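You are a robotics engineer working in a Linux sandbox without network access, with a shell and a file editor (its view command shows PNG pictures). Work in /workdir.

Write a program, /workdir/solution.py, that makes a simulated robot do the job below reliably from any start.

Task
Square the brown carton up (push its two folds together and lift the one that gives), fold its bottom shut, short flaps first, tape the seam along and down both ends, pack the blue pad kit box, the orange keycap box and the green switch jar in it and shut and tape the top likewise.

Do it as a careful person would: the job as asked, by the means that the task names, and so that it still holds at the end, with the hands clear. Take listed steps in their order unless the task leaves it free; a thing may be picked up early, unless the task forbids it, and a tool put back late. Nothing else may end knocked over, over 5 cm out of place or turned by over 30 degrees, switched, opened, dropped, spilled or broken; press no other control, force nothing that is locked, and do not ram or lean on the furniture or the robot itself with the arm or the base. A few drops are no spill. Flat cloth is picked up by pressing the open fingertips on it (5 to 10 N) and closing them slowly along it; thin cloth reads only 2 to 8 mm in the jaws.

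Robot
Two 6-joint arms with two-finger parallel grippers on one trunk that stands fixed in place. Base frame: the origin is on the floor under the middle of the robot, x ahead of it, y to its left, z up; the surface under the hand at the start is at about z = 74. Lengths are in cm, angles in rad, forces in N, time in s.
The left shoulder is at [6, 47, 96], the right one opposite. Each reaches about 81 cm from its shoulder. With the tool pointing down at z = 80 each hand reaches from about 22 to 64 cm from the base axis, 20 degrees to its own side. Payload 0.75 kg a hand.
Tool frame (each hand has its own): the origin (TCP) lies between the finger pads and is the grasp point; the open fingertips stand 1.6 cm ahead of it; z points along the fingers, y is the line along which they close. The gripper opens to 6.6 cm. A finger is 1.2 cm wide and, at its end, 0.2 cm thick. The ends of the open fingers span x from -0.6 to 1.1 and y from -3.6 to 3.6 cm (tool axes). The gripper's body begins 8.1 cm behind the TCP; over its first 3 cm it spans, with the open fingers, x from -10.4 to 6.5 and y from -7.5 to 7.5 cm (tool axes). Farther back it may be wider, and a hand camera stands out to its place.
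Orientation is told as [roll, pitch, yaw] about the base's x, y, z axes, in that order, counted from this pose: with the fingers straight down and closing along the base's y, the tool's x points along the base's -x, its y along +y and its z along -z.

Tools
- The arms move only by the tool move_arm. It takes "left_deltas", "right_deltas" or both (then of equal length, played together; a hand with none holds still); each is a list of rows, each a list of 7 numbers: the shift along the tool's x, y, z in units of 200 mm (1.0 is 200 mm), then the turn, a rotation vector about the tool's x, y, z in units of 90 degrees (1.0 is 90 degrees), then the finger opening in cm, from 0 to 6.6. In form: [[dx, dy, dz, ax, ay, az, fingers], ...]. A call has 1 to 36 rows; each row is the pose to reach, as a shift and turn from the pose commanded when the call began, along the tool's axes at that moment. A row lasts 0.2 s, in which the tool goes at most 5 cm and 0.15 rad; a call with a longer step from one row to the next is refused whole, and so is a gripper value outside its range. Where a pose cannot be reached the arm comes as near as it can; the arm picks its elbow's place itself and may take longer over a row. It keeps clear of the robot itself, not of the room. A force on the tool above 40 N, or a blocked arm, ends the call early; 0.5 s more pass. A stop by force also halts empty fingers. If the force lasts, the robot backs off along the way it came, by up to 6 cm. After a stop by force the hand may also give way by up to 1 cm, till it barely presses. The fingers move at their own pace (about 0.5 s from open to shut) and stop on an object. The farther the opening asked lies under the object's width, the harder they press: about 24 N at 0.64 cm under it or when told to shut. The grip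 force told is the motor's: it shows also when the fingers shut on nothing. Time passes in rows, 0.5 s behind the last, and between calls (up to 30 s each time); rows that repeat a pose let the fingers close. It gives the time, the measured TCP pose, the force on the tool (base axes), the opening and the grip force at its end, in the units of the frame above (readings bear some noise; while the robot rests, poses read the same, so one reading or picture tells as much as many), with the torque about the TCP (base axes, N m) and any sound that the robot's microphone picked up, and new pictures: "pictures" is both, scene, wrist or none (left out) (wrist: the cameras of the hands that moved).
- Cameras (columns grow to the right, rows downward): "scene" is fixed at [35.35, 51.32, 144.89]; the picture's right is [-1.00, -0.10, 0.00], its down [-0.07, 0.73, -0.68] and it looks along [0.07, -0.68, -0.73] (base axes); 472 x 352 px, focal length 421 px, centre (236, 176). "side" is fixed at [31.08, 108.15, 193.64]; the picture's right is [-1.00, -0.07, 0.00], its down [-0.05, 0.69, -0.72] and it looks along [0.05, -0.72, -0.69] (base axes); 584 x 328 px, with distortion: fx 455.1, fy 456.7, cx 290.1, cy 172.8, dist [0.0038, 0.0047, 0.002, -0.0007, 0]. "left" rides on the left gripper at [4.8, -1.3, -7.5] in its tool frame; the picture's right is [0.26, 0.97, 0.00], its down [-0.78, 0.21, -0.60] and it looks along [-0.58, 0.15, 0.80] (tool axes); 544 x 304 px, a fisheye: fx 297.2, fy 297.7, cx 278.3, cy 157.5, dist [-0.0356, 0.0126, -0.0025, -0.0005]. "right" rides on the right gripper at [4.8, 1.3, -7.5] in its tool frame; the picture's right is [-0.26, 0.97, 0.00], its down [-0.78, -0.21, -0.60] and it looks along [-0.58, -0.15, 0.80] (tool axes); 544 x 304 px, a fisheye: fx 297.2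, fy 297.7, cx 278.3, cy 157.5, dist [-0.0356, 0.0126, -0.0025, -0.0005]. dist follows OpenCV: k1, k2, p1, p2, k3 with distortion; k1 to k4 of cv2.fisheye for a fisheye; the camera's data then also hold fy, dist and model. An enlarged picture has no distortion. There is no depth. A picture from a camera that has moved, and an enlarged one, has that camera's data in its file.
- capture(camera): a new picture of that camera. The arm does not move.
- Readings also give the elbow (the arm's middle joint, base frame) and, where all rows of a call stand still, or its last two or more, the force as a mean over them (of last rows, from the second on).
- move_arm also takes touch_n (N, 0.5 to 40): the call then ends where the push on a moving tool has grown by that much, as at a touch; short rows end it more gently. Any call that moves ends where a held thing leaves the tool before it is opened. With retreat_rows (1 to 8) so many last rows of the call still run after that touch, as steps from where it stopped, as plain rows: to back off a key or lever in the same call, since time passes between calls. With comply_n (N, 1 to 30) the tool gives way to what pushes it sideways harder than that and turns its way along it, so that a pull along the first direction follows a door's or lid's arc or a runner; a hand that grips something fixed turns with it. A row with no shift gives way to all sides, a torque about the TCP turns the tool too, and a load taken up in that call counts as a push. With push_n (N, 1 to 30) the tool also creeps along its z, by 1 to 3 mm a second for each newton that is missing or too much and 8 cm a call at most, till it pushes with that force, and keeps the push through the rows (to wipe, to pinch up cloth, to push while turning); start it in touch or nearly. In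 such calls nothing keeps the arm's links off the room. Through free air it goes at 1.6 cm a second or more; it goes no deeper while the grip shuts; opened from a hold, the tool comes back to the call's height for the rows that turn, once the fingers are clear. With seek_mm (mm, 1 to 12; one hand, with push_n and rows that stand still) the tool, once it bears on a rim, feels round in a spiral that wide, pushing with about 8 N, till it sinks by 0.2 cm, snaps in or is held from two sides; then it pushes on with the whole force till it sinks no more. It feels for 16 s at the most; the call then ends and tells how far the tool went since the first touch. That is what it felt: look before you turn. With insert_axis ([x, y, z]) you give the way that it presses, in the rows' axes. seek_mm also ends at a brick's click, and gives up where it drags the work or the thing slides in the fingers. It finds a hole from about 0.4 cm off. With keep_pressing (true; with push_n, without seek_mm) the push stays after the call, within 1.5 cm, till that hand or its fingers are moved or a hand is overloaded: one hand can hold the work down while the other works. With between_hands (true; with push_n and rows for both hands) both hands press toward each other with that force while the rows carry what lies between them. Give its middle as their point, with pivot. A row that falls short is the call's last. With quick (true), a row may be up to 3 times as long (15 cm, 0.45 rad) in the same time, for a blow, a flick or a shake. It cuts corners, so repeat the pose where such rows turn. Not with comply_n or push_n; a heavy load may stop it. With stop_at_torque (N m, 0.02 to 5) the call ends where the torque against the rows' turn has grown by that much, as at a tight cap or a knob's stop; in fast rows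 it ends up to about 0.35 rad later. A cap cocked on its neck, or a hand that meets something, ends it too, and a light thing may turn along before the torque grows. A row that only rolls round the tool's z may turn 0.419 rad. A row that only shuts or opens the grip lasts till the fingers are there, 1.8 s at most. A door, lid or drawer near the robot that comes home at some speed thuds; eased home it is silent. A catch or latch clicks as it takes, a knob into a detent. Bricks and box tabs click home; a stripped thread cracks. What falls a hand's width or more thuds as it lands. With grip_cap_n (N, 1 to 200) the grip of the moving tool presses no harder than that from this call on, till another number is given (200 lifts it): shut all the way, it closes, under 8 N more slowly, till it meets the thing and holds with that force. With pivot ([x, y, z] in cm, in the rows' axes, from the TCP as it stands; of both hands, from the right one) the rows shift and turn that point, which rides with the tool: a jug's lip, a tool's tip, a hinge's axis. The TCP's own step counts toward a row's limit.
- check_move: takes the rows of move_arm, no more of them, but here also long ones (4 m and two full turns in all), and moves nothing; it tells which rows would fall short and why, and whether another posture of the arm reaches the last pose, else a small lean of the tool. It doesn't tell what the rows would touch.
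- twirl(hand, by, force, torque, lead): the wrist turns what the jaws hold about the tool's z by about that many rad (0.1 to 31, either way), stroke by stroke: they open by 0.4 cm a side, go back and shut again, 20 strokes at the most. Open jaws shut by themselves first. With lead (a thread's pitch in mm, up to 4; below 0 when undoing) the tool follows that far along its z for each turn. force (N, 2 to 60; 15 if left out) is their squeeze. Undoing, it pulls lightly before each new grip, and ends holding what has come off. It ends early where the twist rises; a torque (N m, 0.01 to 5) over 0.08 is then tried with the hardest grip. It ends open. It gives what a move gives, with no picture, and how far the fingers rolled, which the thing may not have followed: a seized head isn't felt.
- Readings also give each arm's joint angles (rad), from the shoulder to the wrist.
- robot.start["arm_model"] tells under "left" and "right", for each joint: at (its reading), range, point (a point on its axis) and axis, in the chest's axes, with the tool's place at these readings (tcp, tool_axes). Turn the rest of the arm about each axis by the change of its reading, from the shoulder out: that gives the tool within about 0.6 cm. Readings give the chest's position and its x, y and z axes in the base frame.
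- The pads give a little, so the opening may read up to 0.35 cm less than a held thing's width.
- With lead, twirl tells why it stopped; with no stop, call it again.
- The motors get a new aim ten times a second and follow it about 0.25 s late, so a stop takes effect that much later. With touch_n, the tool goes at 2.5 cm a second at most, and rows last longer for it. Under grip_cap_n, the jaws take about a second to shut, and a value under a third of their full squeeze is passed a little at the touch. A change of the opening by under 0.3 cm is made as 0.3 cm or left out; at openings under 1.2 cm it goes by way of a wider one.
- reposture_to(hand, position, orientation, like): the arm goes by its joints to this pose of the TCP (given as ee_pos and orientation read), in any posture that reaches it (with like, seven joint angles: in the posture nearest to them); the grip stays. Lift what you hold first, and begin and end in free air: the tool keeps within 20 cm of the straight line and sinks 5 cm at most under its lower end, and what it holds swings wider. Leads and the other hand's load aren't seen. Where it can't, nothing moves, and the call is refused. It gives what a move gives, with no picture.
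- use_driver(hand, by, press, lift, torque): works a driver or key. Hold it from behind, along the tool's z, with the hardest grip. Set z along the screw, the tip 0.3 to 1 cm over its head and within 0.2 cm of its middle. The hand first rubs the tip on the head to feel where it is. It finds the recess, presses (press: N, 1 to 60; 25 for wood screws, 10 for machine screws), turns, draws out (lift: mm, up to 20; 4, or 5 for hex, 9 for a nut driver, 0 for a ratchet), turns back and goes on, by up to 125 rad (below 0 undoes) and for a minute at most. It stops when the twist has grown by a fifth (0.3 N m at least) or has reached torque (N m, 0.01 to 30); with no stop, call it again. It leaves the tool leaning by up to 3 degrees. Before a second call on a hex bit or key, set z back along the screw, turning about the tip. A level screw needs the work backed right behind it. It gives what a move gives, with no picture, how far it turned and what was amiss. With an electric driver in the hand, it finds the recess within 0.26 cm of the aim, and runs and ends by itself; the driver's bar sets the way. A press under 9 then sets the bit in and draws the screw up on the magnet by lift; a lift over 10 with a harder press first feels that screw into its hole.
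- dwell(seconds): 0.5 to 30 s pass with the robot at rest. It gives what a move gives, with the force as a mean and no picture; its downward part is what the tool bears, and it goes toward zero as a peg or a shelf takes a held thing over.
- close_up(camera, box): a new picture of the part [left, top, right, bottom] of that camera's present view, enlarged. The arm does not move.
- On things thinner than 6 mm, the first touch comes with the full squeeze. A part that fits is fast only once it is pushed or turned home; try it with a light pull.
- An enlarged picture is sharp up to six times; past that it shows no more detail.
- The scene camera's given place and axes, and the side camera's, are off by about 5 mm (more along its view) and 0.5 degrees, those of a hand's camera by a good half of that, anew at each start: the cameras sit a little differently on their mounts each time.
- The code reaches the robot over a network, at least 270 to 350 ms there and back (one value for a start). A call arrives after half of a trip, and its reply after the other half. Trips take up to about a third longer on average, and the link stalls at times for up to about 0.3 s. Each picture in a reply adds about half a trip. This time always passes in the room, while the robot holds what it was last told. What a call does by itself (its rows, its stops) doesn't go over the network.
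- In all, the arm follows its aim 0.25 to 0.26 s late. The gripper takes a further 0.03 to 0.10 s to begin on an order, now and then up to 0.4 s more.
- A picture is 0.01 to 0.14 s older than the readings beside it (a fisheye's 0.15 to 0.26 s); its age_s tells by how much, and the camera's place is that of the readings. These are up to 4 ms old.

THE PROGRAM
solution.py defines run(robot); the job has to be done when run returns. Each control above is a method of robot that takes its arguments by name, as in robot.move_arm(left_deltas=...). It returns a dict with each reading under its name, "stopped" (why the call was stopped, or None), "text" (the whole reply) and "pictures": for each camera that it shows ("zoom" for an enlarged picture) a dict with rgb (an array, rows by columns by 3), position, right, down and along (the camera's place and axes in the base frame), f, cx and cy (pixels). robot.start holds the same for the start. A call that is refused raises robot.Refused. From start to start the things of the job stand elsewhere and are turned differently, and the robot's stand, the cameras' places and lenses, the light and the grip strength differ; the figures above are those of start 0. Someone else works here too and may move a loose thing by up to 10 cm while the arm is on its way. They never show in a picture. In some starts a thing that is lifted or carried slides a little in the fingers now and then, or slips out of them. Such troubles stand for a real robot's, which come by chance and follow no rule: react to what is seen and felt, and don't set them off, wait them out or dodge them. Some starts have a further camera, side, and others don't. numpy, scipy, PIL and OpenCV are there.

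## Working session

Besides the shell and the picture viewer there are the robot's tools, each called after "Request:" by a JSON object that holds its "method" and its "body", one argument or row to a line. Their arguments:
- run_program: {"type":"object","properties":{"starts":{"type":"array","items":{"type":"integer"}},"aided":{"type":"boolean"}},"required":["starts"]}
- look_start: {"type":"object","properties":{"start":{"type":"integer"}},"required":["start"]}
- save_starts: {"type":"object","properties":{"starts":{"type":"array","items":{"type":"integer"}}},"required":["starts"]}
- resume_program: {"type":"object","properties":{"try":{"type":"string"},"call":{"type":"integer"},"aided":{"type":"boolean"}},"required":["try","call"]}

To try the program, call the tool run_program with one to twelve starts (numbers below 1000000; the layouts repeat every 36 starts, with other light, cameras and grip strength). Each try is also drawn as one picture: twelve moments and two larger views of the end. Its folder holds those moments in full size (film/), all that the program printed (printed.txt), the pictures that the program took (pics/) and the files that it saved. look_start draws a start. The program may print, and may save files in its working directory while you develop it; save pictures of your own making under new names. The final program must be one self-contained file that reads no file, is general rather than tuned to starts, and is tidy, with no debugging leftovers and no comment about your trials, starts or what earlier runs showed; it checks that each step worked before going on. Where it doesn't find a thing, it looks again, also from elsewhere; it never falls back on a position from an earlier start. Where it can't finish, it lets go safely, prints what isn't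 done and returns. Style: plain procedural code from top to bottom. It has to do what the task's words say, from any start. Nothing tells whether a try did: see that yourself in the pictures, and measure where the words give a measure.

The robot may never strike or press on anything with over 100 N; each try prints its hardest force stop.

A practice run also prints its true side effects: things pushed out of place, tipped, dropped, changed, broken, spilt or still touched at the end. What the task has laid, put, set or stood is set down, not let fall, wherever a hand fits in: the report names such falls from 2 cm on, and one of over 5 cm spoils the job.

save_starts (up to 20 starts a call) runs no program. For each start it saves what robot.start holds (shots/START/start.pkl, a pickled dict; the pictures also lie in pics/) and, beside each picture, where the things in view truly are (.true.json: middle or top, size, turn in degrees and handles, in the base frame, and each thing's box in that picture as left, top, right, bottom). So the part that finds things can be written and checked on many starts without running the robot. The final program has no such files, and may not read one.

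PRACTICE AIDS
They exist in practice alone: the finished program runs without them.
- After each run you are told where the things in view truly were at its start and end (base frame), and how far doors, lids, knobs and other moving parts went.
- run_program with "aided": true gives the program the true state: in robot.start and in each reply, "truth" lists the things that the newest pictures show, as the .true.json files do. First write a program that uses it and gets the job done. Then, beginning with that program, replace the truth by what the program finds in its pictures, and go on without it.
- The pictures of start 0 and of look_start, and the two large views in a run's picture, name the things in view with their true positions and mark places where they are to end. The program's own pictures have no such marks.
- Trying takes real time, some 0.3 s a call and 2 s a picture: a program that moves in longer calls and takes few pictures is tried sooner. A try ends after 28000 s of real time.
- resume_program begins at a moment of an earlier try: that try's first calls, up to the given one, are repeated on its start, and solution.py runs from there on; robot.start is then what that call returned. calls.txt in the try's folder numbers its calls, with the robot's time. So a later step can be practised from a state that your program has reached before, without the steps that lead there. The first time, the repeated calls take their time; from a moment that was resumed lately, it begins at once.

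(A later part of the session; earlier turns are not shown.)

```bash
cd /workdir; sed -n 1,380p src/c_job.py
```

```text
# ---------------------------------------------------------------- the things

LENGTH, WIDTH, WALL, FLAP, BOARD = 22.0, 15.0, 10.1, 7.7, 0.35
ITEMS = {'blue pad kit box': (13.0, 5.4, 3.8), 'orange keycap box': (12.0, 4.8, 2.6), 'green switch jar': (5.0, 5.0, 4.5)}
PACK_PITCH = 16
PACK_LEANS = [(PACK_PITCH, 0)]
ANY_LEANS = [(pitch, tilt) for tilt in (0, 8, -8, 14, -14) for pitch in (0, 10, -10, 20, -20, 30, -30, 40, -40)]
GUN_GRIP, GUN_ROLL, GUN_ROLLER, GUN_STOP = vec(-5.3, -1.75, 0), vec(3.55, 0.9, 0), vec(14.1, -5.0, 0), 28.0


def work_place(end):
    """Where the carton stands while that end is shut: its middle, its seam's direction and the height of its top."""
    x = max(35, min(S['edge'] + 7.5, 36), S['edge'] + 5.5)
    f = way(-14 - 1.7 * (x - 35))
    if end == 'bottom':
        return vec(x, -6 + 0.5 * (x - 35), TABLE), f, TABLE + FLAP + WALL + BOARD
    return vec(x, -2.5, TABLE), f, TABLE + WALL + 2 * BOARD + 0.1


def look_at(c, height):
    """Both hands' cameras look down at a place from either side."""
    eyes = {h: vec(np.clip(c[0] - 20, 14, 24), SIDE[h] * max(SIDE[h] * c[1] + 19, 8), TABLE + 42) for h in HANDS}
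    go_clear(**{h: look_pose(h, eyes[h], at(c, TABLE + height)) for h in HANDS})
    return snap('left', 'right', 'scene')


# ---------------------------------------------------------------- the three things to pack

def item_grasp(name, p, along, leans=PACK_LEANS):
    """The most natural pose of the left hand that takes the thing across its width."""
    length, width, height = ITEMS[name]
    natural = heading(shoulder('left') - p)
    ways = [heading(along), heading(along) + 180] if length > width else natural + np.arange(0, 360, 30)
    for pitch, tilt in leans:
        for az in sorted(ways, key=lambda a: abs(wrap(a - natural))):
            r = turn(way(az), tilt) @ axes(-UP - tan(pitch) * way(az), way(az))
            depth, ahead = (2.3, 1.3) if length > width else (1.8, 0.2)
            tcp = tip(at(p, TABLE + max(height - depth, 0.7)) - ahead * pitch / PACK_PITCH * way(az), r)[0]
            if reachable('left', tcp, r) and reachable('left', tcp + 8 * UP, r):
                return tcp, r
    return None


def holding(name):
    return -0.7 < opening('left') - ITEMS[name][1] < 0.4


def take_item(name, leans):
    """Looks again and again on the way down, grips the thing and lifts it; gives the grasp, or None if it has to be tried anew."""
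    p, along = S['items'][name]
    tcp, r = item_grasp(name, p, along, leans)
    go_clear(left=within_reach('left', at(tcp, 99), r))
    for height, slack in ((None, 5), (8, 3), (3.4, 1.3)):
        if height:
            move(left=(tcp + height * UP, r))
            settle(['left'])
        seen = find_item(name, snap('left'), f'item_{name.split()[0]}_{height}')
        grasp = seen and np.linalg.norm(seen[0] - p) < slack and item_grasp(name, *seen, leans)
        if not grasp or height and gap(grasp, (tcp, r))[1] > 0.7:
            log('moved', name, height, p, seen)  #dev
            return None
        (p, along), (tcp, r) = seen, grasp
    move(left=[(tcp + 3.2 * UP, r), (tcp, r)], step=1.2)
    if held_up('left') < 1:
        fingers(0, ['left'], grip_cap_n=12)
        move(left=(tcp + 1.5 * UP, r), step=1)
    st('took ' + name, ['left'])  #dev
    if holding(name):
        return tcp, r
    move(left=(tcp + 0.3 * UP, r) if opening('left') < 6 else (None, None))
    fingers(OPEN, ['left'], grip_cap_n=200)
    return None


def outline(c, u, a0, a1, b0, b1):
    n = np.cross(UP, u)
    return np.array([(c + a * u + b * n)[:2] for a, b in ((a0, b0), (a1, b0), (a1, b1), (a0, b1))])


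def item_outline(name, p, along, more=0.0):
    a, b = ITEMS[name][0] / 2, ITEMS[name][1] / 2 + more
    return outline(p, along, -a, a, -b, b)


def clearance(shapes):
    """A map, two cells to the cm, of the distance from these outlines (below zero inside them)."""
    free = np.ones((200, 300), np.uint8)
    for shape in shapes:
        cv2.fillConvexPoly(free, cv2.convexHull(np.round((shape + (0, 75))[:, ::-1] * 2).astype(np.int32)), 0)
    return (cv2.distanceTransform(free, cv2.DIST_L2, 5) - cv2.distanceTransform(1 - free, cv2.DIST_L2, 5)) / 2


def least(field, shape):
    t = np.linspace(0, 1, 8)[:, None, None]
    cells = np.round((shape * t + np.roll(shape, 1, 0) * (1 - t) + (0, 75)).reshape(-1, 2) * 2).astype(int)
    return field[np.clip(cells[:, 0], 0, 199), np.clip(cells[:, 1], 0, 299)].min()


def work_room(c, u, goal):
    """The outlines that the carton and the hands will sweep."""
    right = way(-90)
    zones = [np.vstack([outline(c, u, -11.5, 26.5, -13, 13), outline(goal, right, -11.5, 26.5, -13, 13)]),
             outline(goal, right, -17, 26, -13.5, 13.5), outline(goal, right, -26.5, 0, -6.5, 0.5)]
    for place, f, _ in map(work_place, ('bottom', 'top')):
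        zones += [outline(place, f, -15, 19, -10, 10), outline(place, f, -3.5, 3.5, 0, 23)]
    return zones + [outline(place, f, -17, 17, 0, 17.5)]


def better_spot(name, zones, carton):
    """A free spot for a thing that is in the way or cannot be packed from where it lies; None if it may stay."""
    needed, (p, along) = clearance(zones), S['items'][name]
    now = least(needed, item_outline(name, p, along)) if item_grasp(name, p, along) else -99
    if now > -0.5:
        return None
    taken = clearance([item_outline(n, *place, 0.5) for n, place in S['items'].items() if n != name] + clutter() + [carton])
    spots = []
    for x in np.arange(24, 60, 1.0):
        for y in np.arange(8, 44, 1.0):
            for az in (0, 45, 90, 135):
                q = vec(x, y, TABLE)
                room = least(taken, item_outline(name, q, way(az), 1.0))
                if room > 1:
                    free = least(needed, item_outline(name, q, way(az)))
                    far = max(np.linalg.norm((q - shoulder('left'))[:2]) - 53, 0)
                    spots.append((min(free, 2) + 0.5 * min(room, 2.5) - 0.3 * far - 0.02 * np.linalg.norm(q - p), free, q, way(az)))
    spots.sort(key=lambda s: -s[0])
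    spot = next((s for s in spots if item_grasp(name, s[2], s[3])), None)
    log('aside', name, p, round(now, 1), spot and spot[1:])  #dev
    return spot[2:] if spot and spot[1] > now + 1 else None


def set_aside(name, spot, direction):
    grasp = item_grasp(name, *S['items'][name], ANY_LEANS) and take_item(name, ANY_LEANS)
    if grasp:
        (p, along), (tcp, r) = S['items'][name], grasp
        turns = [turn(UP, heading(direction) - heading(along) + k) for k in range(0, 360, 180 if ITEMS[name][0] > ITEMS[name][1] else 30)]
        ends = [(spot + m @ (tcp - p), m @ r) for m in turns]
        end, m = min(ends, key=lambda e: abs(joints('left', *e)[5]) + 10 * (not reachable('left', e[0] + 8 * UP, e[1])))
        if not (move(left=(tcp + 6 * UP, r), step=2) or travel(left=(end + 6 * UP, m)) or move(left=(end + 2.5 * UP, m), step=2)):
            settle(['left'])
            move(left=(end - 0.2 * UP, m), step=1)
        S['items'][name] = (at(pose('left')[0], TABLE), direction)
        fingers(OPEN, ['left'], grip_cap_n=200)
        move(left=shifted('left', 10 * UP))
    look_for_item(name)


def clear_room(zones, carton):
    """Sets aside the things that lie in these zones or too far off to be packed from where they are."""
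    for name in list(S['items']) * 4:
        spot = better_spot(name, zones, carton)
        if spot:
            set_aside(name, *spot)


def put_in(name, grasp, c, f):
    """Lowers the thing across the carton onto its floor, the hand leaning so that it clears the walls; tells whether it was held till there."""
    l, (tcp, r) = np.cross(UP, f), grasp
    length, width, height = ITEMS[name]
    end = {'blue pad kit box': 1, 'orange keycap box': -1}.get(name, 0)
    inside = r.T @ (S['items'][name][0] - tcp)
    m = turn(l, -17 * end) @ axes(-UP - tan(PACK_PITCH) * l, l)
    foot = at(c, TABLE + 2 * BOARD) + (end * (4 + width / 2) * f + width / 2 * sin(17) * UP if end else -2 * l - BOARD * UP)

    def carry(height):
        return within_reach('left', foot + height * UP - end * np.clip(height - 1.2, 0, 2) * f - m @ inside, m)

    move(left=[(tcp + 8 * UP, r), within_reach('left', at(tcp, 98), r)])
    if holding(name):
        travel(left=carry(20))
    held = holding(name)
    if held:
        move(left=carry(16), step=1.5)
        settle(['left'])
        move(left=[carry(h) for h in (10, 3.2, 1.5)], step=1.5)
        st('in', ['left'])  #dev
        move(left=carry(-0.2), step=0.6)
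        st('down', ['left'])  #dev
        fingers(min(OPEN, width + 1.2), ['left'], grip_cap_n=200)
        move(left=[shifted('left', 3 * UP - 1.2 * end * f), carry(10), carry(19)], step=2)
        dump('packed_' + name.split()[0], snap('left'))  #dev
        log('  ', {k[:4]: (np.array([f, l, UP]) @ (vec(*t['centre']) - c), round(wrap(t['yaw'] - heading(l), 180))) for k, t in things(('left', 'scene')).items() if k in ITEMS})  #dev
    fingers(OPEN, ['left'], grip_cap_n=200)
    return held


def pack(name, place):
    for _ in range(5):
        c, f, _ = find_standing(*place, 'spread')
        look_for_item(name)
        spot = better_spot(name, [outline(c, f, -17, 17, -17, 16)], outline(c, f, -12, 12, -12, 12))
        if spot:
            set_aside(name, *spot)
        grasp = item_grasp(name, *S['items'][name]) and take_item(name, PACK_LEANS)
        if grasp and put_in(name, grasp, c, f):
            del S['items'][name]
            return
    raise Failed(f'the {name} is not packed')


# ---------------------------------------------------------------- squaring the carton

def squaring_place(gun, nose):
    """Where the flat carton has to lie so that the right hand, leaning at its fold, keeps off the tape gun."""
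    roll, handle = (gun + turn(UP, heading(nose)) @ p for p in (GUN_ROLL, vec(-10, -0.75, 0)))
    x = max(np.clip(roll[0] - 5.5, 37, 39), S['edge'] + 9)
    return vec(x, max(-9, roll[1] + (38 if roll[0] > 40 else 46), min(handle[1] + 42, -2)), TABLE)


def drag(c, u, goal, angle):
    """Slides the flat carton under the fingertips of both hands until it lies square before the robot at goal."""
    spots = {'left': vec(-7, -8, 0), 'right': vec(20, -5, 0)}
    hands = {}
    for h in HANDS:
        out = at(c + turn(UP, heading(u)) @ spots[h] - shoulder(h), 0)
        lean = np.clip(3 * (np.linalg.norm(out) - 50), 0, 24)
        hands[h] = axes(tan(lean) * unit(out) - UP, SIDE[h] * np.cross(out, UP))
    yaw = wrap(-90 - heading(u))

    def touch(t, z):
        return {h: tip(at(c + t * (goal - c) + turn(UP, heading(u) + t * yaw) @ spots[h], z[h]), hands[h], 0) for h in HANDS}

    travel(**touch(0, dict.fromkeys(HANDS, TABLE + 7 + WIDTH * sin(angle))))
    settle()
    move(**touch(0, dict.fromkeys(HANDS, TABLE + 2.3)), step=0.8)
    bear_down(HANDS, 0.35)
    st('press')  #dev
    z = {h: (S['aim'][h][0] + hands[h] @ vec(0.4, 0, 1.6))[2] for h in HANDS}
    path = [touch(t, z) for t in (0.25, 0.5, 0.75, 1)]
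    move(**{h: [p[h] for p in path] for h in HANDS}, step=1)
    move(**{h: shifted(h, 8 * UP) for h in HANDS})


def fold_stop(c, u, push, height, lean=32, g=0.0):
    """The left hand's pose with its fingertips at the left fold."""
    n = np.cross(UP, u)
    r = axes(tan(lean) * u - UP, -n)
    return tip(c - 3 * n + (push - LENGTH / 2) * u + (height + g * sin(lean)) * UP, r, g, np.sign(r[2, 1]) * g / 2)


def right_fold(c, u, angle, push, press):
    return c - 3 * np.cross(UP, u) + (LENGTH / 2 + (WIDTH - press) * cos(angle) - push) * u + (BOARD + (WIDTH - press) * sin(angle)) * UP


def pop_open(c, u, fork, prop):
    """Pushes the two folds together and lifts the right one. Each hand's lower finger is a foot that sets how high the other meets the fold."""
    r = axes(-tan(29) * u - UP, -np.cross(UP, u))
    lift = dict.fromkeys(HANDS, 0.0)

    def stop(push, height, lean=32):
        return fold_stop(c, u, push, height + lift['left'], lean, prop)

    def forked(p):
        return tip(p + lift['right'] * UP, r, fork, np.sign(r[2, 1]) * (fork / 2 + 0.2))

    def edge(out, height):
        return forked(right_fold(c, u, 0, -out, 0) + (height + fork / 2 + 0.2 - BOARD) * UP)

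    def lever(*steps):
        """Gives the distance that is left between the hands."""
        move(left=[stop(min(p, 1.5), -0.2, np.clip(a - 10, 32, 43)) for a, p in steps], right=[forked(right_fold(c, u, a, p, a / 200)) for a, p in steps], step=0.7)
        return gap(pose('left'), pose('right'))[0]

    travel(left=stop(-2, 7), right=edge(2, 7))
    settle()
    move(left=stop(-2, 1.6), right=edge(2, 1.6), step=0.8)
    bear_down(HANDS, 0.42)
    table = {h: pose(h)[0][2] for h in HANDS}
    lift.update(left=table['left'] - stop(0, 0)[0][2], right=table['right'] - edge(0, 0)[0][2])
    log('lift', np.round(list(lift.values()), 2).tolist(), fork, prop)  #dev
    low = dict.fromkeys(HANDS, 0.15)
    move(left=stop(-2, 0.8), right=edge(2, 0.8))
    for out in (1.9, 1.6, 1.2, 0.8, 0.3, -0.3):
        move(left=stop(-out, low['left']), right=edge(out, low['right']), step=0.5)
        for h in HANDS:
            hover = pose(h)[0][2] - table[h]
            low[h] += 0.15 if hover < 0.03 and out > 0.5 else min(0.14 - hover, 0)
    log('hover', [round(pose(h)[0][2] - table[h], 2) for h in HANDS], 'span', round(gap(pose('left'), pose('right'))[0], 2))  #dev
    move(left=[stop(p, low['left'] - 0.1) for p in (0.7, 1.1, 1.4, 1.7)], step=0.3,
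         right=[edge(-0.9, low['right']), edge(-1.3, 1.7), edge(-1.9, 1.7), edge(-2.5, 1.7)])
    given = lever((14, 2.2)) - lever((22, 1.7), (35, 1.0))
    log('given', round(given, 2)); st('35'); note('35')  #dev
    if given > 0.6:
        lever((50, 0.5), (65, 0.3), (80, 0.3), (90, 0.2), (75, 0), (60, 0), (45, -0.3), (32, -1))
    else:
        lever((22, 1.2), (8, 1.0), (3, 0))
    move(left=shifted('left', -2 * u + 2 * UP), right=shifted('right', 3 * u + UP), step=0.8)


def bend_square(c, u, angle):
    """With the left fold stopped, the right hand goes astride the raised fold and bends the walls so far past square that they stay square."""
    r = axes(-tan(35) * u - UP, -np.cross(UP, u))

    def astride(deg, push=0.0, press=0.0):
        g, back = np.interp(deg, (55, 90), (3.2, 4.5)), 3.35 - 2.2 * max(tan(deg - 90), 0)
        return tip(right_fold(c, u, deg, push, press) - back * u + BOARD * UP, r, g, np.sign(r[2, 1]) * g / 2)

    def clear(deg, push, rise=0.6):
        p, _, g = astride(deg, push)
        return p + rise * UP, r, g

    travel(left=fold_stop(c, u, -2, 7), right=clear(angle, -4, 5))
    settle()
    move(left=fold_stop(c, u, -2, 1.6), right=clear(angle, -4, 1), step=0.8)
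    bear_down(['left'], 0.42)
    lift = pose('left')[0][2] - fold_stop(c, u, 0, 0)[0][2]
    steps = np.linspace(angle, 90, 7)
    move(left=fold_stop(c, u, -0.4, lift + 0.1), right=clear(angle, -0.6, 0.8), step=0.7)
    stopped = move(left=[fold_stop(c, u, 0.3, lift - 0.15, np.clip(a - 10, 32, 43)) for a in steps], right=[clear(a, 0.3) for a in steps], step=0.7)
    st('90', ['right']); note('90')  #dev
    if stopped or not bear_down(['right'], 0.5, 2.5):
        move(right=[clear(a, -1) for a in (80, 65, 50, 35)], step=1)
        move(left=shifted('left', -2 * u + 2 * UP), right=shifted('right', 4 * u + UP), step=1)
        return
    press = astride(90)[0][2] - S['aim']['right'][0][2]
    log('press', round(press, 2))  #dev
    move(right=astride(95, 0, press), step=0.7)
    move(left=[fold_stop(c, u, -6, 3, 43), fold_stop(c, u, -16, 18, 43)])
    move(right=[astride(a, 0, press - 0.4 * (a > 115)) for a in range(100, 137, 4)], step=0.8)
    st('136', ['right']); note('136')  #dev
    wait(4)
    move(right=[astride(a, 0, press - 0.8) for a in range(130, 89, -5)], step=0.6)
    move(right=[shifted('right', u + 1.5 * UP), shifted('right', 3 * u + 5 * UP)], step=0.8)


def square(c, u, goal):
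    """Makes a square tube of the flat carton; gives its place, direction and angle."""
    feet = [(1.3, 0), (1.55, 0), (1.05, 0), (1.3, 0.35), (1.8, 0), (0.8, 0.35), (1.3, 0)]
    angle = 2
    for _ in range(14):
        c, u, angle = find_tube(c)
        note('tube'); mark('tube')  #dev
        if 80 < angle < 104:
            return c, u, angle
        astray = max(np.linalg.norm(c - goal), abs(heading(u) + 90) / 2.5)
        if astray > (1.6 if angle < 9 else 5.5) and angle < 50:
            drag(c, u, goal, angle)
            c = goal
        elif angle >= 9:
            bend_square(c, u, angle)
        elif feet:
            pop_open(c, u, *feet.pop(0))
    raise Failed('the carton is not squared up')


def stand_up(c, u, angle):
    """Takes the lying tube by its upper wall and stands it bottom up on the work place."""
    w = np.cross(UP, u)
    r = axes(w, u)
    middle = c + 7.5 * cos(angle) * u + (BOARD + 7.5 * sin(angle)) * UP
    edge = c + 15 * cos(angle) * u + (BOARD * 1.5 + 15 * sin(angle)) * UP - (WALL / 2 + FLAP) * w
    travel(right=(*within_reach('right', at(c, 101) - 5 * w + 12 * u, axes(-UP, u - w)), OPEN))

    def enter(depth, rise=0.0):
        poses = [(edge + depth * w + (rise - max(depth, 0) / 2 * tan(dip)) * UP, turn(-u, dip) @ r) for dip in range(0, 27, 2)]
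        return next((p for p in poses if reachable('right', *p)), poses[-1])

    if move(right=[enter(-3.5, 6), enter(-3.5, 0.8)] + [enter(d) for d in (-1, 2, 5, 7, 8.6)], step=1.5):
        return move(right=[enter(-3.5, 0.8), enter(-3.5, 8)], step=1.5)
    fingers(0, ['right'])
    st('pinch', ['right'])  #dev
    place, f, _ = work_place('bottom')
    via, yaw = vec(34, -10, TABLE), wrap(heading(-f) - heading(u))

    def carry(p, height, pitch, spin=0.0):
        m = turn(UP, spin) @ turn(-u, pitch)
        return at(p, TABLE + height) + m @ (edge + 8.6 * w - middle), m @ r

    path = [carry(middle + t * (via - middle), h, a) for t, h, a in ((0, 9.9, 0), (0.4, 13.9, 15), (0.8, 15.9, 35), (1, 16.4, 55), (1, 16.2, 75), (1, 15.4, 90))]
    move(right=path + [carry(via + t * (place - via), 15.4, 90, t * yaw) for t in (0.33, 0.66, 1)], step=2)
    move(right=carry(place, WALL / 2 + FLAP - 0.3, 90, yaw), step=0.7)
    fingers(3, ['right'])
    move(right=shifted('right', 13 * UP))


def shift_carton(c, f, top, goal, g):
    """Takes the open carton by its right long flap and wall and sets it down where it should stand."""
    def grip(p, f, rise):
```

```bash
cd /workdir; sed -n 380,740p src/c_job.py
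```

```text
    def grip(p, f, rise):
        return at(p, top + FLAP - BOARD - 7.5 + rise) - (WIDTH + BOARD) / 2 * np.cross(UP, f), axes(-UP, -f)

    travel(right=(*within_reach('right', *grip(c, f, 12)), OPEN))
    settle(['right'])
    move(right=[within_reach('right', *grip(c, f, 8)), grip(c, f, 0)], step=1.5)
    fingers(0, ['right'])
    move(right=[grip(c, f, 1.2), grip(goal, g, 1.2), grip(goal, g, -0.2)], step=1)
    fingers(4, ['right'])
    move(right=within_reach('right', *grip(goal, g, 13)))


# ---------------------------------------------------------------- flaps

def flap_pose(hand, c, f, top, long, angle, radius, g, lean, back, rise=0.0):
    """The hand's pose that has its outer fingertip on a flap, leaning outward and toward the shoulder; and the flap's own way."""
    inward = -SIDE[hand] * np.cross(UP, f) if long else SIDE[hand] * f
    x = -f if long else SIDE[hand] * np.cross(UP, f)
    hinge = at(c, top - BOARD * (1 if long else 2)) - (WIDTH if long else LENGTH) / 2 * inward
    along, out = sin(angle) * inward + cos(angle) * UP, sin(angle) * UP - cos(angle) * inward
    for more in range(0, 21, 2):
        r = axes(tan(lean) * inward - tan(back + more) * x - UP, x)
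        p = tip(hinge + radius * along + BOARD * out + rise * UP, r, abs(g), -np.sign(r[:, 1] @ inward) * g / 2)
        if stretch(hand, *p[:2]) < REACH:
            break
    return p, along


def both(step):
    return step if isinstance(step, dict) else dict.fromkeys(HANDS, step)


def flap_moves(place, steps, step=1.0):
    return move(**{h: [flap_pose(h, *place, *both(s)[h])[0] for s in steps] for h in both(steps[0])}, step=step)


def flap_approach(place, first, rise=4):
    travel(**{h: flap_pose(h, *place, *s, rise)[0] for h, s in both(first).items()})
    flap_moves(place, [first], 1.5)
    settle()


def flap_push(place, steps):
    """Pushes flaps through these steps, making up for what each arm trails; tells whether they went freely."""
    trail = {h: np.zeros(3) for h in HANDS}
    for step in map(both, steps):
        goals = {h: flap_pose(h, *place, *s) for h, s in step.items()}
        for _ in range(3):
            stopped = move(**{h: (p - trail[h], r, g) for h, ((p, r, g), _) in goals.items()}, step=0.7)
            flap_note(step, place); zoom(str([s[0] for s in step.values()][0]), at(place[0], place[2] + 2), 17) if DEV.get('flaps') else None  #dev
            if stopped or any(opening(h) > abs(s[2]) + 0.8 or held_up(h) > 3.5 for h, s in step.items()):
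                return False
            behind = 0
            for h, ((p, _, _), along) in goals.items():
                miss = trail[h] + 0.8 * (pose(h)[0] - p)
                miss -= (miss @ along) * along * (step[h][0] < 100)
                miss *= min(1, 3 / max(np.linalg.norm(miss), 1e-6))
                behind = max(behind, np.linalg.norm(miss - trail[h]) * (step[h][0] < 60))
                trail[h] = miss
            if behind < 0.5:
                break
    return True


def flap_leave():
    move(**{h: (*pose(h), 4.5) for h in HANDS}, step=1.5)
    move(**{h: within_reach(h, at(pose(h)[0], 103), pose(h)[1]) for h in HANDS}, step=1.5)


SHORT_STEPS = [(-24, 5, 5, 8, 24), (5, 5, 4.4, 14, 24), (20, 5, 4.4, 17, 23), (36, 5, 4.4, 21, 20), (54, 5, 4.4, 26, 15),
               (72, 5, 4.4, 29, 10), (90, 5, 4.4, 30, 7), (98, 4.8, 2.6, 27, 6), (108, 4.6, 0, 22, 6), (122, 4.5, 0, 15, 5),
               (133, 4.4, 0, 11, 5), (142, 4.3, 0, 7, 5), (149, 4.3, 0, 5, 5), (155, 4.3, 0, 4, 5)]
LONG_STEPS = [(-22, 5.2, 4.8, 28, 0), (5, 5.2, 4.2, 30, 0), (15, 5.2, 4.2, 32, 0), (25, 5.2, 4.2, 36, 0), (36, 5.2, 4.2, 40, 0),
              (48, 5.1, 4.2, 46, 0), (62, 5, 3.6, 51, 0), (78, 4.8, 2.6, 50, 0), (93, 4.8, 1.6, 46, 0)]
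LONG_HOLD = (94, 4, 0, 42, 0)
LONG_RELEASE = [(70, 5, 1.6, 44, 0), (45, 5.2, 1.6, 42, 0), (30, 5.5, 1.6, 42, 0, 5)]


def fold_shorts(c, f, top, now, most):
    """Folds the short flaps in and creases them, bent past flat, so that they stay down."""
    place = (c, f, top, False)
    steps = [{h: max((t for t in SHORT_STEPS if t[0] <= min(s[0], most[h]))) for h in HANDS} for s in SHORT_STEPS if s[0] > min(now - 35, 60)]
    flap_approach(place, steps[0])
    if not flap_push(place, steps[1:] + steps[-1:]):
        return flap_leave()
    flap_moves(place, [(120, 4.3, 0, 14, 5), (90, 4.5, 0, 14, 8), (60, 5, 0, 14, 14), (60, 5, 0, 14, 26, 8)], 1.5)


def fold_longs(c, f, top):
    """Folds and creases both long flaps at once."""
    place = (c, f, top, True)
    flap_approach(place, LONG_STEPS[0])
    if not flap_push(place, LONG_STEPS[1:] + LONG_STEPS[-1:]):
        return flap_leave()
    flap_moves(place, LONG_RELEASE, 1.5)


def fold_longs_in_turn(c, f, top):
    """The left hand, astride its long flap, keeps the near short flap down while the right folds the other; then it folds its own."""
    place = (c - 5 * f, f, top, True)
    flap_approach(place, {'left': (-50, 7.5, OPEN, 12, 5), 'right': (-55, 5.2, 4.8, 28, 0)})
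    astride = (0, -1.4, 5.8, 10, 5)
    steps = [{'left': (-55, 5, OPEN, 12, 5), 'right': (-35, 5, 4.8, 28, 0)}, {'left': (-65, 2.3, OPEN, 12, 5), 'right': LONG_STEPS[0]},
             {'left': astride, 'right': (-12, 4.8, 4.2, 28, 0)}] + [{'left': astride, 'right': s} for s in LONG_STEPS[1:-1] + [LONG_HOLD]]
    if not flap_push(place, steps):
        return flap_leave()
    flap_moves(place, [{'left': s} for s in ((-70, 2, OPEN, 12, 5), (-45, 5.5, OPEN, 15, 5), (-38, 5, 4.8, 28, 0))], 1.5)
    if not flap_push(place, [{'left': s} for s in [(-15, 4.8, 4.2, 28, 0)] + LONG_STEPS[1:] + LONG_STEPS[-1:]]):
        return flap_leave()
    flap_moves(place, LONG_RELEASE, 1.5)


def fold_last_long(c, f, top, hand, now):
    """The other hand presses its flap shut and so keeps the carton in place while this one folds the flap that still stands."""
    place, other = (c, f, top, True), HANDS[hand == 'left']
    first = (min(now - 22, -22), 5.2, 4.8, 28, 0)
    flap_approach(place, {hand: first, other: LONG_STEPS[2]})
    if not flap_push(place, [{other: s} for s in LONG_STEPS[4:-1] + [LONG_HOLD, (99, *LONG_HOLD[1:])]]):
        return flap_leave()
    if not flap_push(place, [{hand: s} for s in LONG_STEPS + LONG_STEPS[-1:]]):
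        return flap_leave()
    flap_moves(place, LONG_RELEASE, 1.5)


def spread_longs(c, f, top):
    """Hooks the long flaps from inside and bends them outward to make room for the hand."""
    place = (c, f, top, True)
    flap_approach(place, (24, 5.2, -OPEN, 8, 8), 6)
    flap_push(place, [(angle, 5.2, -OPEN, 8, 8) for angle in (0, -12, -24, -36, -50, -64)])
    note('spread')  #dev
    flap_moves(place, [(-45, 5.2, -OPEN, 8, 8), (-15, 5.5, -OPEN, 8, 8), (-15, 5.5, -OPEN, 8, 8, 8)], 1.5)


# ---------------------------------------------------------------- taping

def gun_path(c, nose):
    """From the lying gun's handle up to where it hangs in the fingers, swung nose down against the hand."""
    tcp = at(c, TABLE + 2.9) + turn(UP, heading(nose)) @ GUN_GRIP
    options = sorted(((yaw, roll) for yaw in range(-6, 7, 2) for roll in range(-6, 7, 2)), key=np.linalg.norm)
    for yaw, roll in options:
        r = turn(UP, yaw) @ turn(nose, roll) @ axes(-UP, nose)
        path = [(at(tcp + 5 * (a / 62) ** 2 * nose, TABLE + 20.85 * sin(a + 8)), r) for a in (0, 15, 30, 45, 62)]
        path.append((path[-1][0] + 4 * UP, r))
        rolls = [joints('right', *p)[5] for p in path + [(tcp + 9 * UP, r)]]
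        if np.ptp(rolls) < 1 and np.abs(rolls).max() < HIGH[5] - 0.06:
            return path
    raise Failed('the tape gun is out of reach')


def gun_pose(c, f, top, a, h, lean):
    """The right hand's pose that has the roller a along the seam and h over it, the gun leaning toward the robot."""
    l = np.cross(UP, f)
    roller, gun = S['gun']
    r = turn(l, -lean) @ np.column_stack([-UP, f, -l]) @ gun.T
    return at(c, top + h) + a * f - r @ roller, r


def take_gun():
    c, nose = find_gun()
    go_clear(right=look_pose('right', vec(c[0] - 16, c[1] + 3, TABLE + 36), c))
    dump('gun_high', snap('right'))  #dev
    path = gun_path(*find_gun())
    travel(right=(path[0][0] + 14 * UP, path[0][1], OPEN))
    for height in (10, 4):
        move(right=(path[0][0] + height * UP, path[0][1]))
        settle(['right'])
        dump(f'gun_{height}', snap('right'))  #dev
        path = gun_path(*find_gun())
    move(right=(*path[0], 5), step=1.5)
    fingers(0, ['right'], grip_cap_n=10)
    st('gun', ['right'])  #dev
    move(right=path[1:], step=1.5)
    fingers(0, ['right'], grip_cap_n=200)
    st('gun up', ['right']); dump('gun_up', snap('right'))  #dev
    gun = axes(vec(cos(GUN_STOP), 0, -sin(GUN_STOP)), vec(sin(GUN_STOP), 0, cos(GUN_STOP))).T
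    S['gun'] = (gun @ (GUN_ROLLER - GUN_GRIP), gun)
    return path


def return_gun(path):
    travel(right=(path[-1][0] + 5 * UP, path[-1][1]))
    move(right=path[-1])
    fingers(0, ['right'], grip_cap_n=10)
    move(right=path[-2::-1], step=1.2)
    fingers(5, ['right'], grip_cap_n=200)
    move(right=shifted('right', 9 * UP))
    log(things(('right', 'side')).get('red tape gun'))  #dev


def hold_seam(c, f, top):
    """The left hand's open fingers press both long flaps shut near the robot."""
    r = axes(tan(25) * f - UP, -f)
    spot = at(c, top) + max(-6.5, (S['edge'] + 1.5 - c[0]) / f[0]) * f
    travel(left=tip(spot + 9 * UP, r, OPEN))
    settle(['left'])
    move(left=[tip(spot + 5 * UP, r, OPEN), tip(spot + UP, r, OPEN), tip(spot - 0.6 * UP, r, 4)], step=1)
    move(left=tip(spot - 1.5 * UP, r, 4), step=0.5)


def roll(place, steps, step):
    return move(right=[gun_pose(*place, *s) for s in steps], step=step, spin=0.05)


def tape(c, f, top):
    """One strip: up the far wall, along the seam and down the near wall."""
    l, place = np.cross(UP, f), (c, f, top)
    p, r = gun_pose(*place, 15.5, 2.5, 18)
    move(right=shifted('right', 5 * UP))
    travel(right=(at(p - 26 * l - 3 * f, 106), r))
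    move(right=[(p - 14 * l, r), (p, r)])
    settle(['right'])
    go_clear(left=look_pose('left', at(c, top + 14) + 2 * f + 32 * l, at(c, top + 3) + 10 * f))
    dump('held_side', snap('left', 'scene'))  #dev
    hold_seam(c, f, top)
    st('hold', ['left']); note('hold'); mark('hold')  #dev
    for _ in range(2):
        settle(['right'])
        dump('held_hover', snap('left'))  #dev
        sight_gun(*place)
        roll(place, [(15, 1.5, 18)], 1)
    gun_note('hover', c, f, top); mark('hover')  #dev
    roll(place, [(15, -7.5, 12)], 2)
    roll(place, [(8.8, -7.5, 12)], 0.6)
    gun_note('wall', c, f, top); dump('held_wall', snap('left'))  #dev
    for h in (1.9, 3.2, 4.5):
        roll(place, [(8.8, -1, 12)] * (h < 2) + [(10, h - 1.2, 12), (10.3, h, 12), (9.9, h - 0.4, 12), (9.9, -0.8, 12), (8.5, -1.0, 10)], 0.25)
        if held_up('right') > 1:
            break
    gun_note('on', c, f, top)  #dev
    dump('held_on', snap('left'))  #dev
    sight_gun(*place, True)
    roll(place, [(2.5, -1.0, 10)], 0.5)
    gun_note('mid', c, f, top); dump('held_mid', snap('left')); mark('mid')  #dev
    side = axes(tan(10) * f - l - UP, -f)
    spot = at(c, top) + 2 * f + 6 * l
    move(left=[shifted('left', 3.5 * UP), tip(spot - 8 * f + 2 * l + 4 * UP, side), tip(spot + l + 3 * UP, side, 0),
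               tip(spot + UP, side), tip(spot - 1.1 * UP + 0.4 * l, side)], step=1.5)
    roll(place, [(-10, -1.0, 10)], 0.5)
    gun_note('end', c, f, top)  #dev
    roll(place, [(-12.2, -1.0, 12), (-13.5, -0.6, 14)], 0.25)
    roll(place, [(-14.5, 0.5, 25), (-14.5, 0.5, 60), (-14, -1, 60)], 0.7)
    gun_note('tilt', c, f, top)  #dev
    roll(place, [(-11, -0.8, 60), (-8.6, 0.3, 60), (-8.6, 1.0, 60), (-8.6, -6.5, 60)], 0.25)
    gun_note('near', c, f, top)  #dev
    roll(place, [(-15, -5.5, 58), (-15.5, 0, 45), (-11, 6, 25), (-6, 6, 10)], 1)
    move(left=[shifted('left', -4 * side[:, 2]), shifted('left', 5 * l + 8 * UP)], step=1)
    gun_note('off', c, f, top); mark('taped')  #dev
    p, r = gun_pose(*place, -2, 6, 10)
    move(right=[(p - 4 * l, r), (at(p - 26 * l + 12 * f, 108), r)])


def stand_ready(end):
    """Finds the open carton and sees that it stands on its work place."""
    goal, g, top = work_place(end)
    c, f = goal, g
    for last in (False, False, True):
        c, f, _ = find_standing(c, f, top, 'open')
        log('ready?', c - goal, round(heading(f) - heading(g)))  #dev
        if last or np.linalg.norm(c - goal) < 1.6 and abs(wrap(heading(f) - heading(g))) < 6:
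            return c, f, top
        shift_carton(c, f, top, goal, g)
        c, f = goal, g


def close_end(end, c, f, top):
    """Shuts and tapes the carton's upper end; gives its place."""
    packed = end == 'top'
    most, least_rest = ({'left': 133, 'right': 149}, vec(70, 82)) if packed else (both(155), vec(86, 86))
    c, f, flaps = find_standing(c, f, top, 'spread') if packed else (c, f, np.zeros(4))
    for _ in range(3):
        fold_shorts(c, f, top, min(flaps[:2]), most)
        c, f, flaps = find_standing(c, f, top, 'shorts')
        note('shorts'); mark('shorts')  #dev
        if all(flaps[:2] > least_rest):
            break
    need(min(flaps[:2]) > 65, f'the short {end} flaps are not folded')
    for _ in range(3):
        if max(flaps[2:]) > 36:
            fold_last_long(c, f, top, HANDS[np.argmin(flaps[2:])], min(flaps[2:]))
        elif packed or min(flaps[:2]) < 80:
            fold_longs_in_turn(c, f, top)
        else:
            fold_longs(c, f, top)
        c, f, flaps = find_standing(c, f, top, 'longs')
        note('released'); mark('longs')  #dev
        if min(flaps[2:]) > 36:
            break
    need(min(flaps[2:]) > 33, f'the long {end} flaps are not folded')
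    return tape_end(c, f, top)


def tape_end(c, f, top):
    rest('left')
    path = take_gun()
    tape(c, f, top)
    return_gun(path)
    l = np.cross(UP, f)
    go_clear(right=look_pose('right', at(c, top + 13) + 19 * f - 19 * l, at(c, top - 2) + 11 * f))
    dump('far_wall', snap('right'))  #dev
    c, f, flaps = find_standing(c, f, top, 'taped')
    note('closed', True, 14); mark('closed')  #dev
    need(min(flaps[2:]) > 80, 'tape')
    return c, f


def flip(c, f):
    """Takes the carton between the fingertips of both hands by its long walls and turns it over."""
    grip = FLAP + 2.8
    height = WALL + FLAP + BOARD - grip
    place, g, _ = work_place('top')
    place, g = place + vec(-0.5, -0.3, 0), turn(UP, 2) @ g
    via = vec(max(38, place[0]), -4, TABLE)

    def hands(p, z, f, out, roll):
        l = np.cross(UP, f)
        return {h: tip(at(p, TABLE + z) + SIDE[h] * (WIDTH / 2 + BOARD + out) * l, turn(l, roll + FLIP_ROLL[h]) @ axes(-SIDE[h] * l, -f), 2.2) for h in HANDS}

    def play(steps, step):
        path = [hands(*s) for s in steps]
        return move(**{h: [p[h] for p in path] for h in HANDS}, step=step, spin=0.09)

    travel(**hands(c, 22, f, 4, 0))
    play([(c, grip, f, 2.5, 0)], 2)
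    settle()
    play([(c, grip, f, -1.2, 0)], 0.5)
    st('squeeze'); note('squeeze')  #dev
    play([(c, grip + 2, f, -1.2, 0)] + [(via, 18, way(-12), -1.2, a) for a in range(0, 181, 30)] + [(place, height + 4, g, -1.2, 180)], 1.5)
    st('turned'); note('turned')  #dev
    play([(place, height - 0.3, g, -1.2, 180)], 0.8)
    play([(place, height, g, 2.5, 180), (place, 24, g, 4, 180)], 2)


FLIP_ROLL = {'left': 10, 'right': 35}


def clutter():
    return [np.array([[0, 33], [99, 33], [99, 70], [0, 70]]), np.array([[0, -70], [S['edge'], -70], [S['edge'], 70], [0, 70]])]


def gun_truth(c, f, top):  #dev
    g = things().get('red tape gun'); l = np.cross(UP, f)  #dev
    F = np.column_stack([f, l, UP]); gc = F.T @ (vec(*g['centre']) - at(c, top)); d = F.T @ (vec(*g['handles'][0]) - vec(*g['centre']))  #dev
    le = np.degrees(np.arctan2(-d[0], d[2])) - 10.6; side = np.degrees(np.arcsin(d[1] / 9.35))  #dev
    R = turn((1, 0, 0), -side) @ turn((0, 1, 0), -le) @ np.array([[0, 1, 0], [0, 0, -1], [-1, 0, 0.]])  #dev
    return le, side, gc + R @ GUN_ROLLER, F @ R, F  #dev
def sight_gun(c, f, top, loaded=False):  #dev
    le, side, ro, R, F = gun_truth(c, f, top); p, r = pose('right')  #dev
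    log('   sight lean', round(le, 1), 'side', round(side, 1), 'roller', ro)  #dev
    if loaded: r = S['aim']['right'][1]; S['gun'] = (S['gun'][0] + r.T @ F[:, 1] * ro[1], r.T @ turn(f, -side) @ r @ S['gun'][1])  #dev
    else: S['gun'] = (r.T @ (at(c, top) + F @ ro - p), r.T @ R)  #dev
def gun_note(name, c, f, top, pic=False):  #dev
    st(name, ['right'])  #dev
    try: le, side, ro, R, F = gun_truth(c, f, top); log('   lean', round(le, 1), 'side', round(side, 1), 'roller', ro)  #dev
    except Exception: pass  #dev
    note(name, DEV.get('pics'), 20)  #dev
    if pic: shot(name, 'left')  #dev
```

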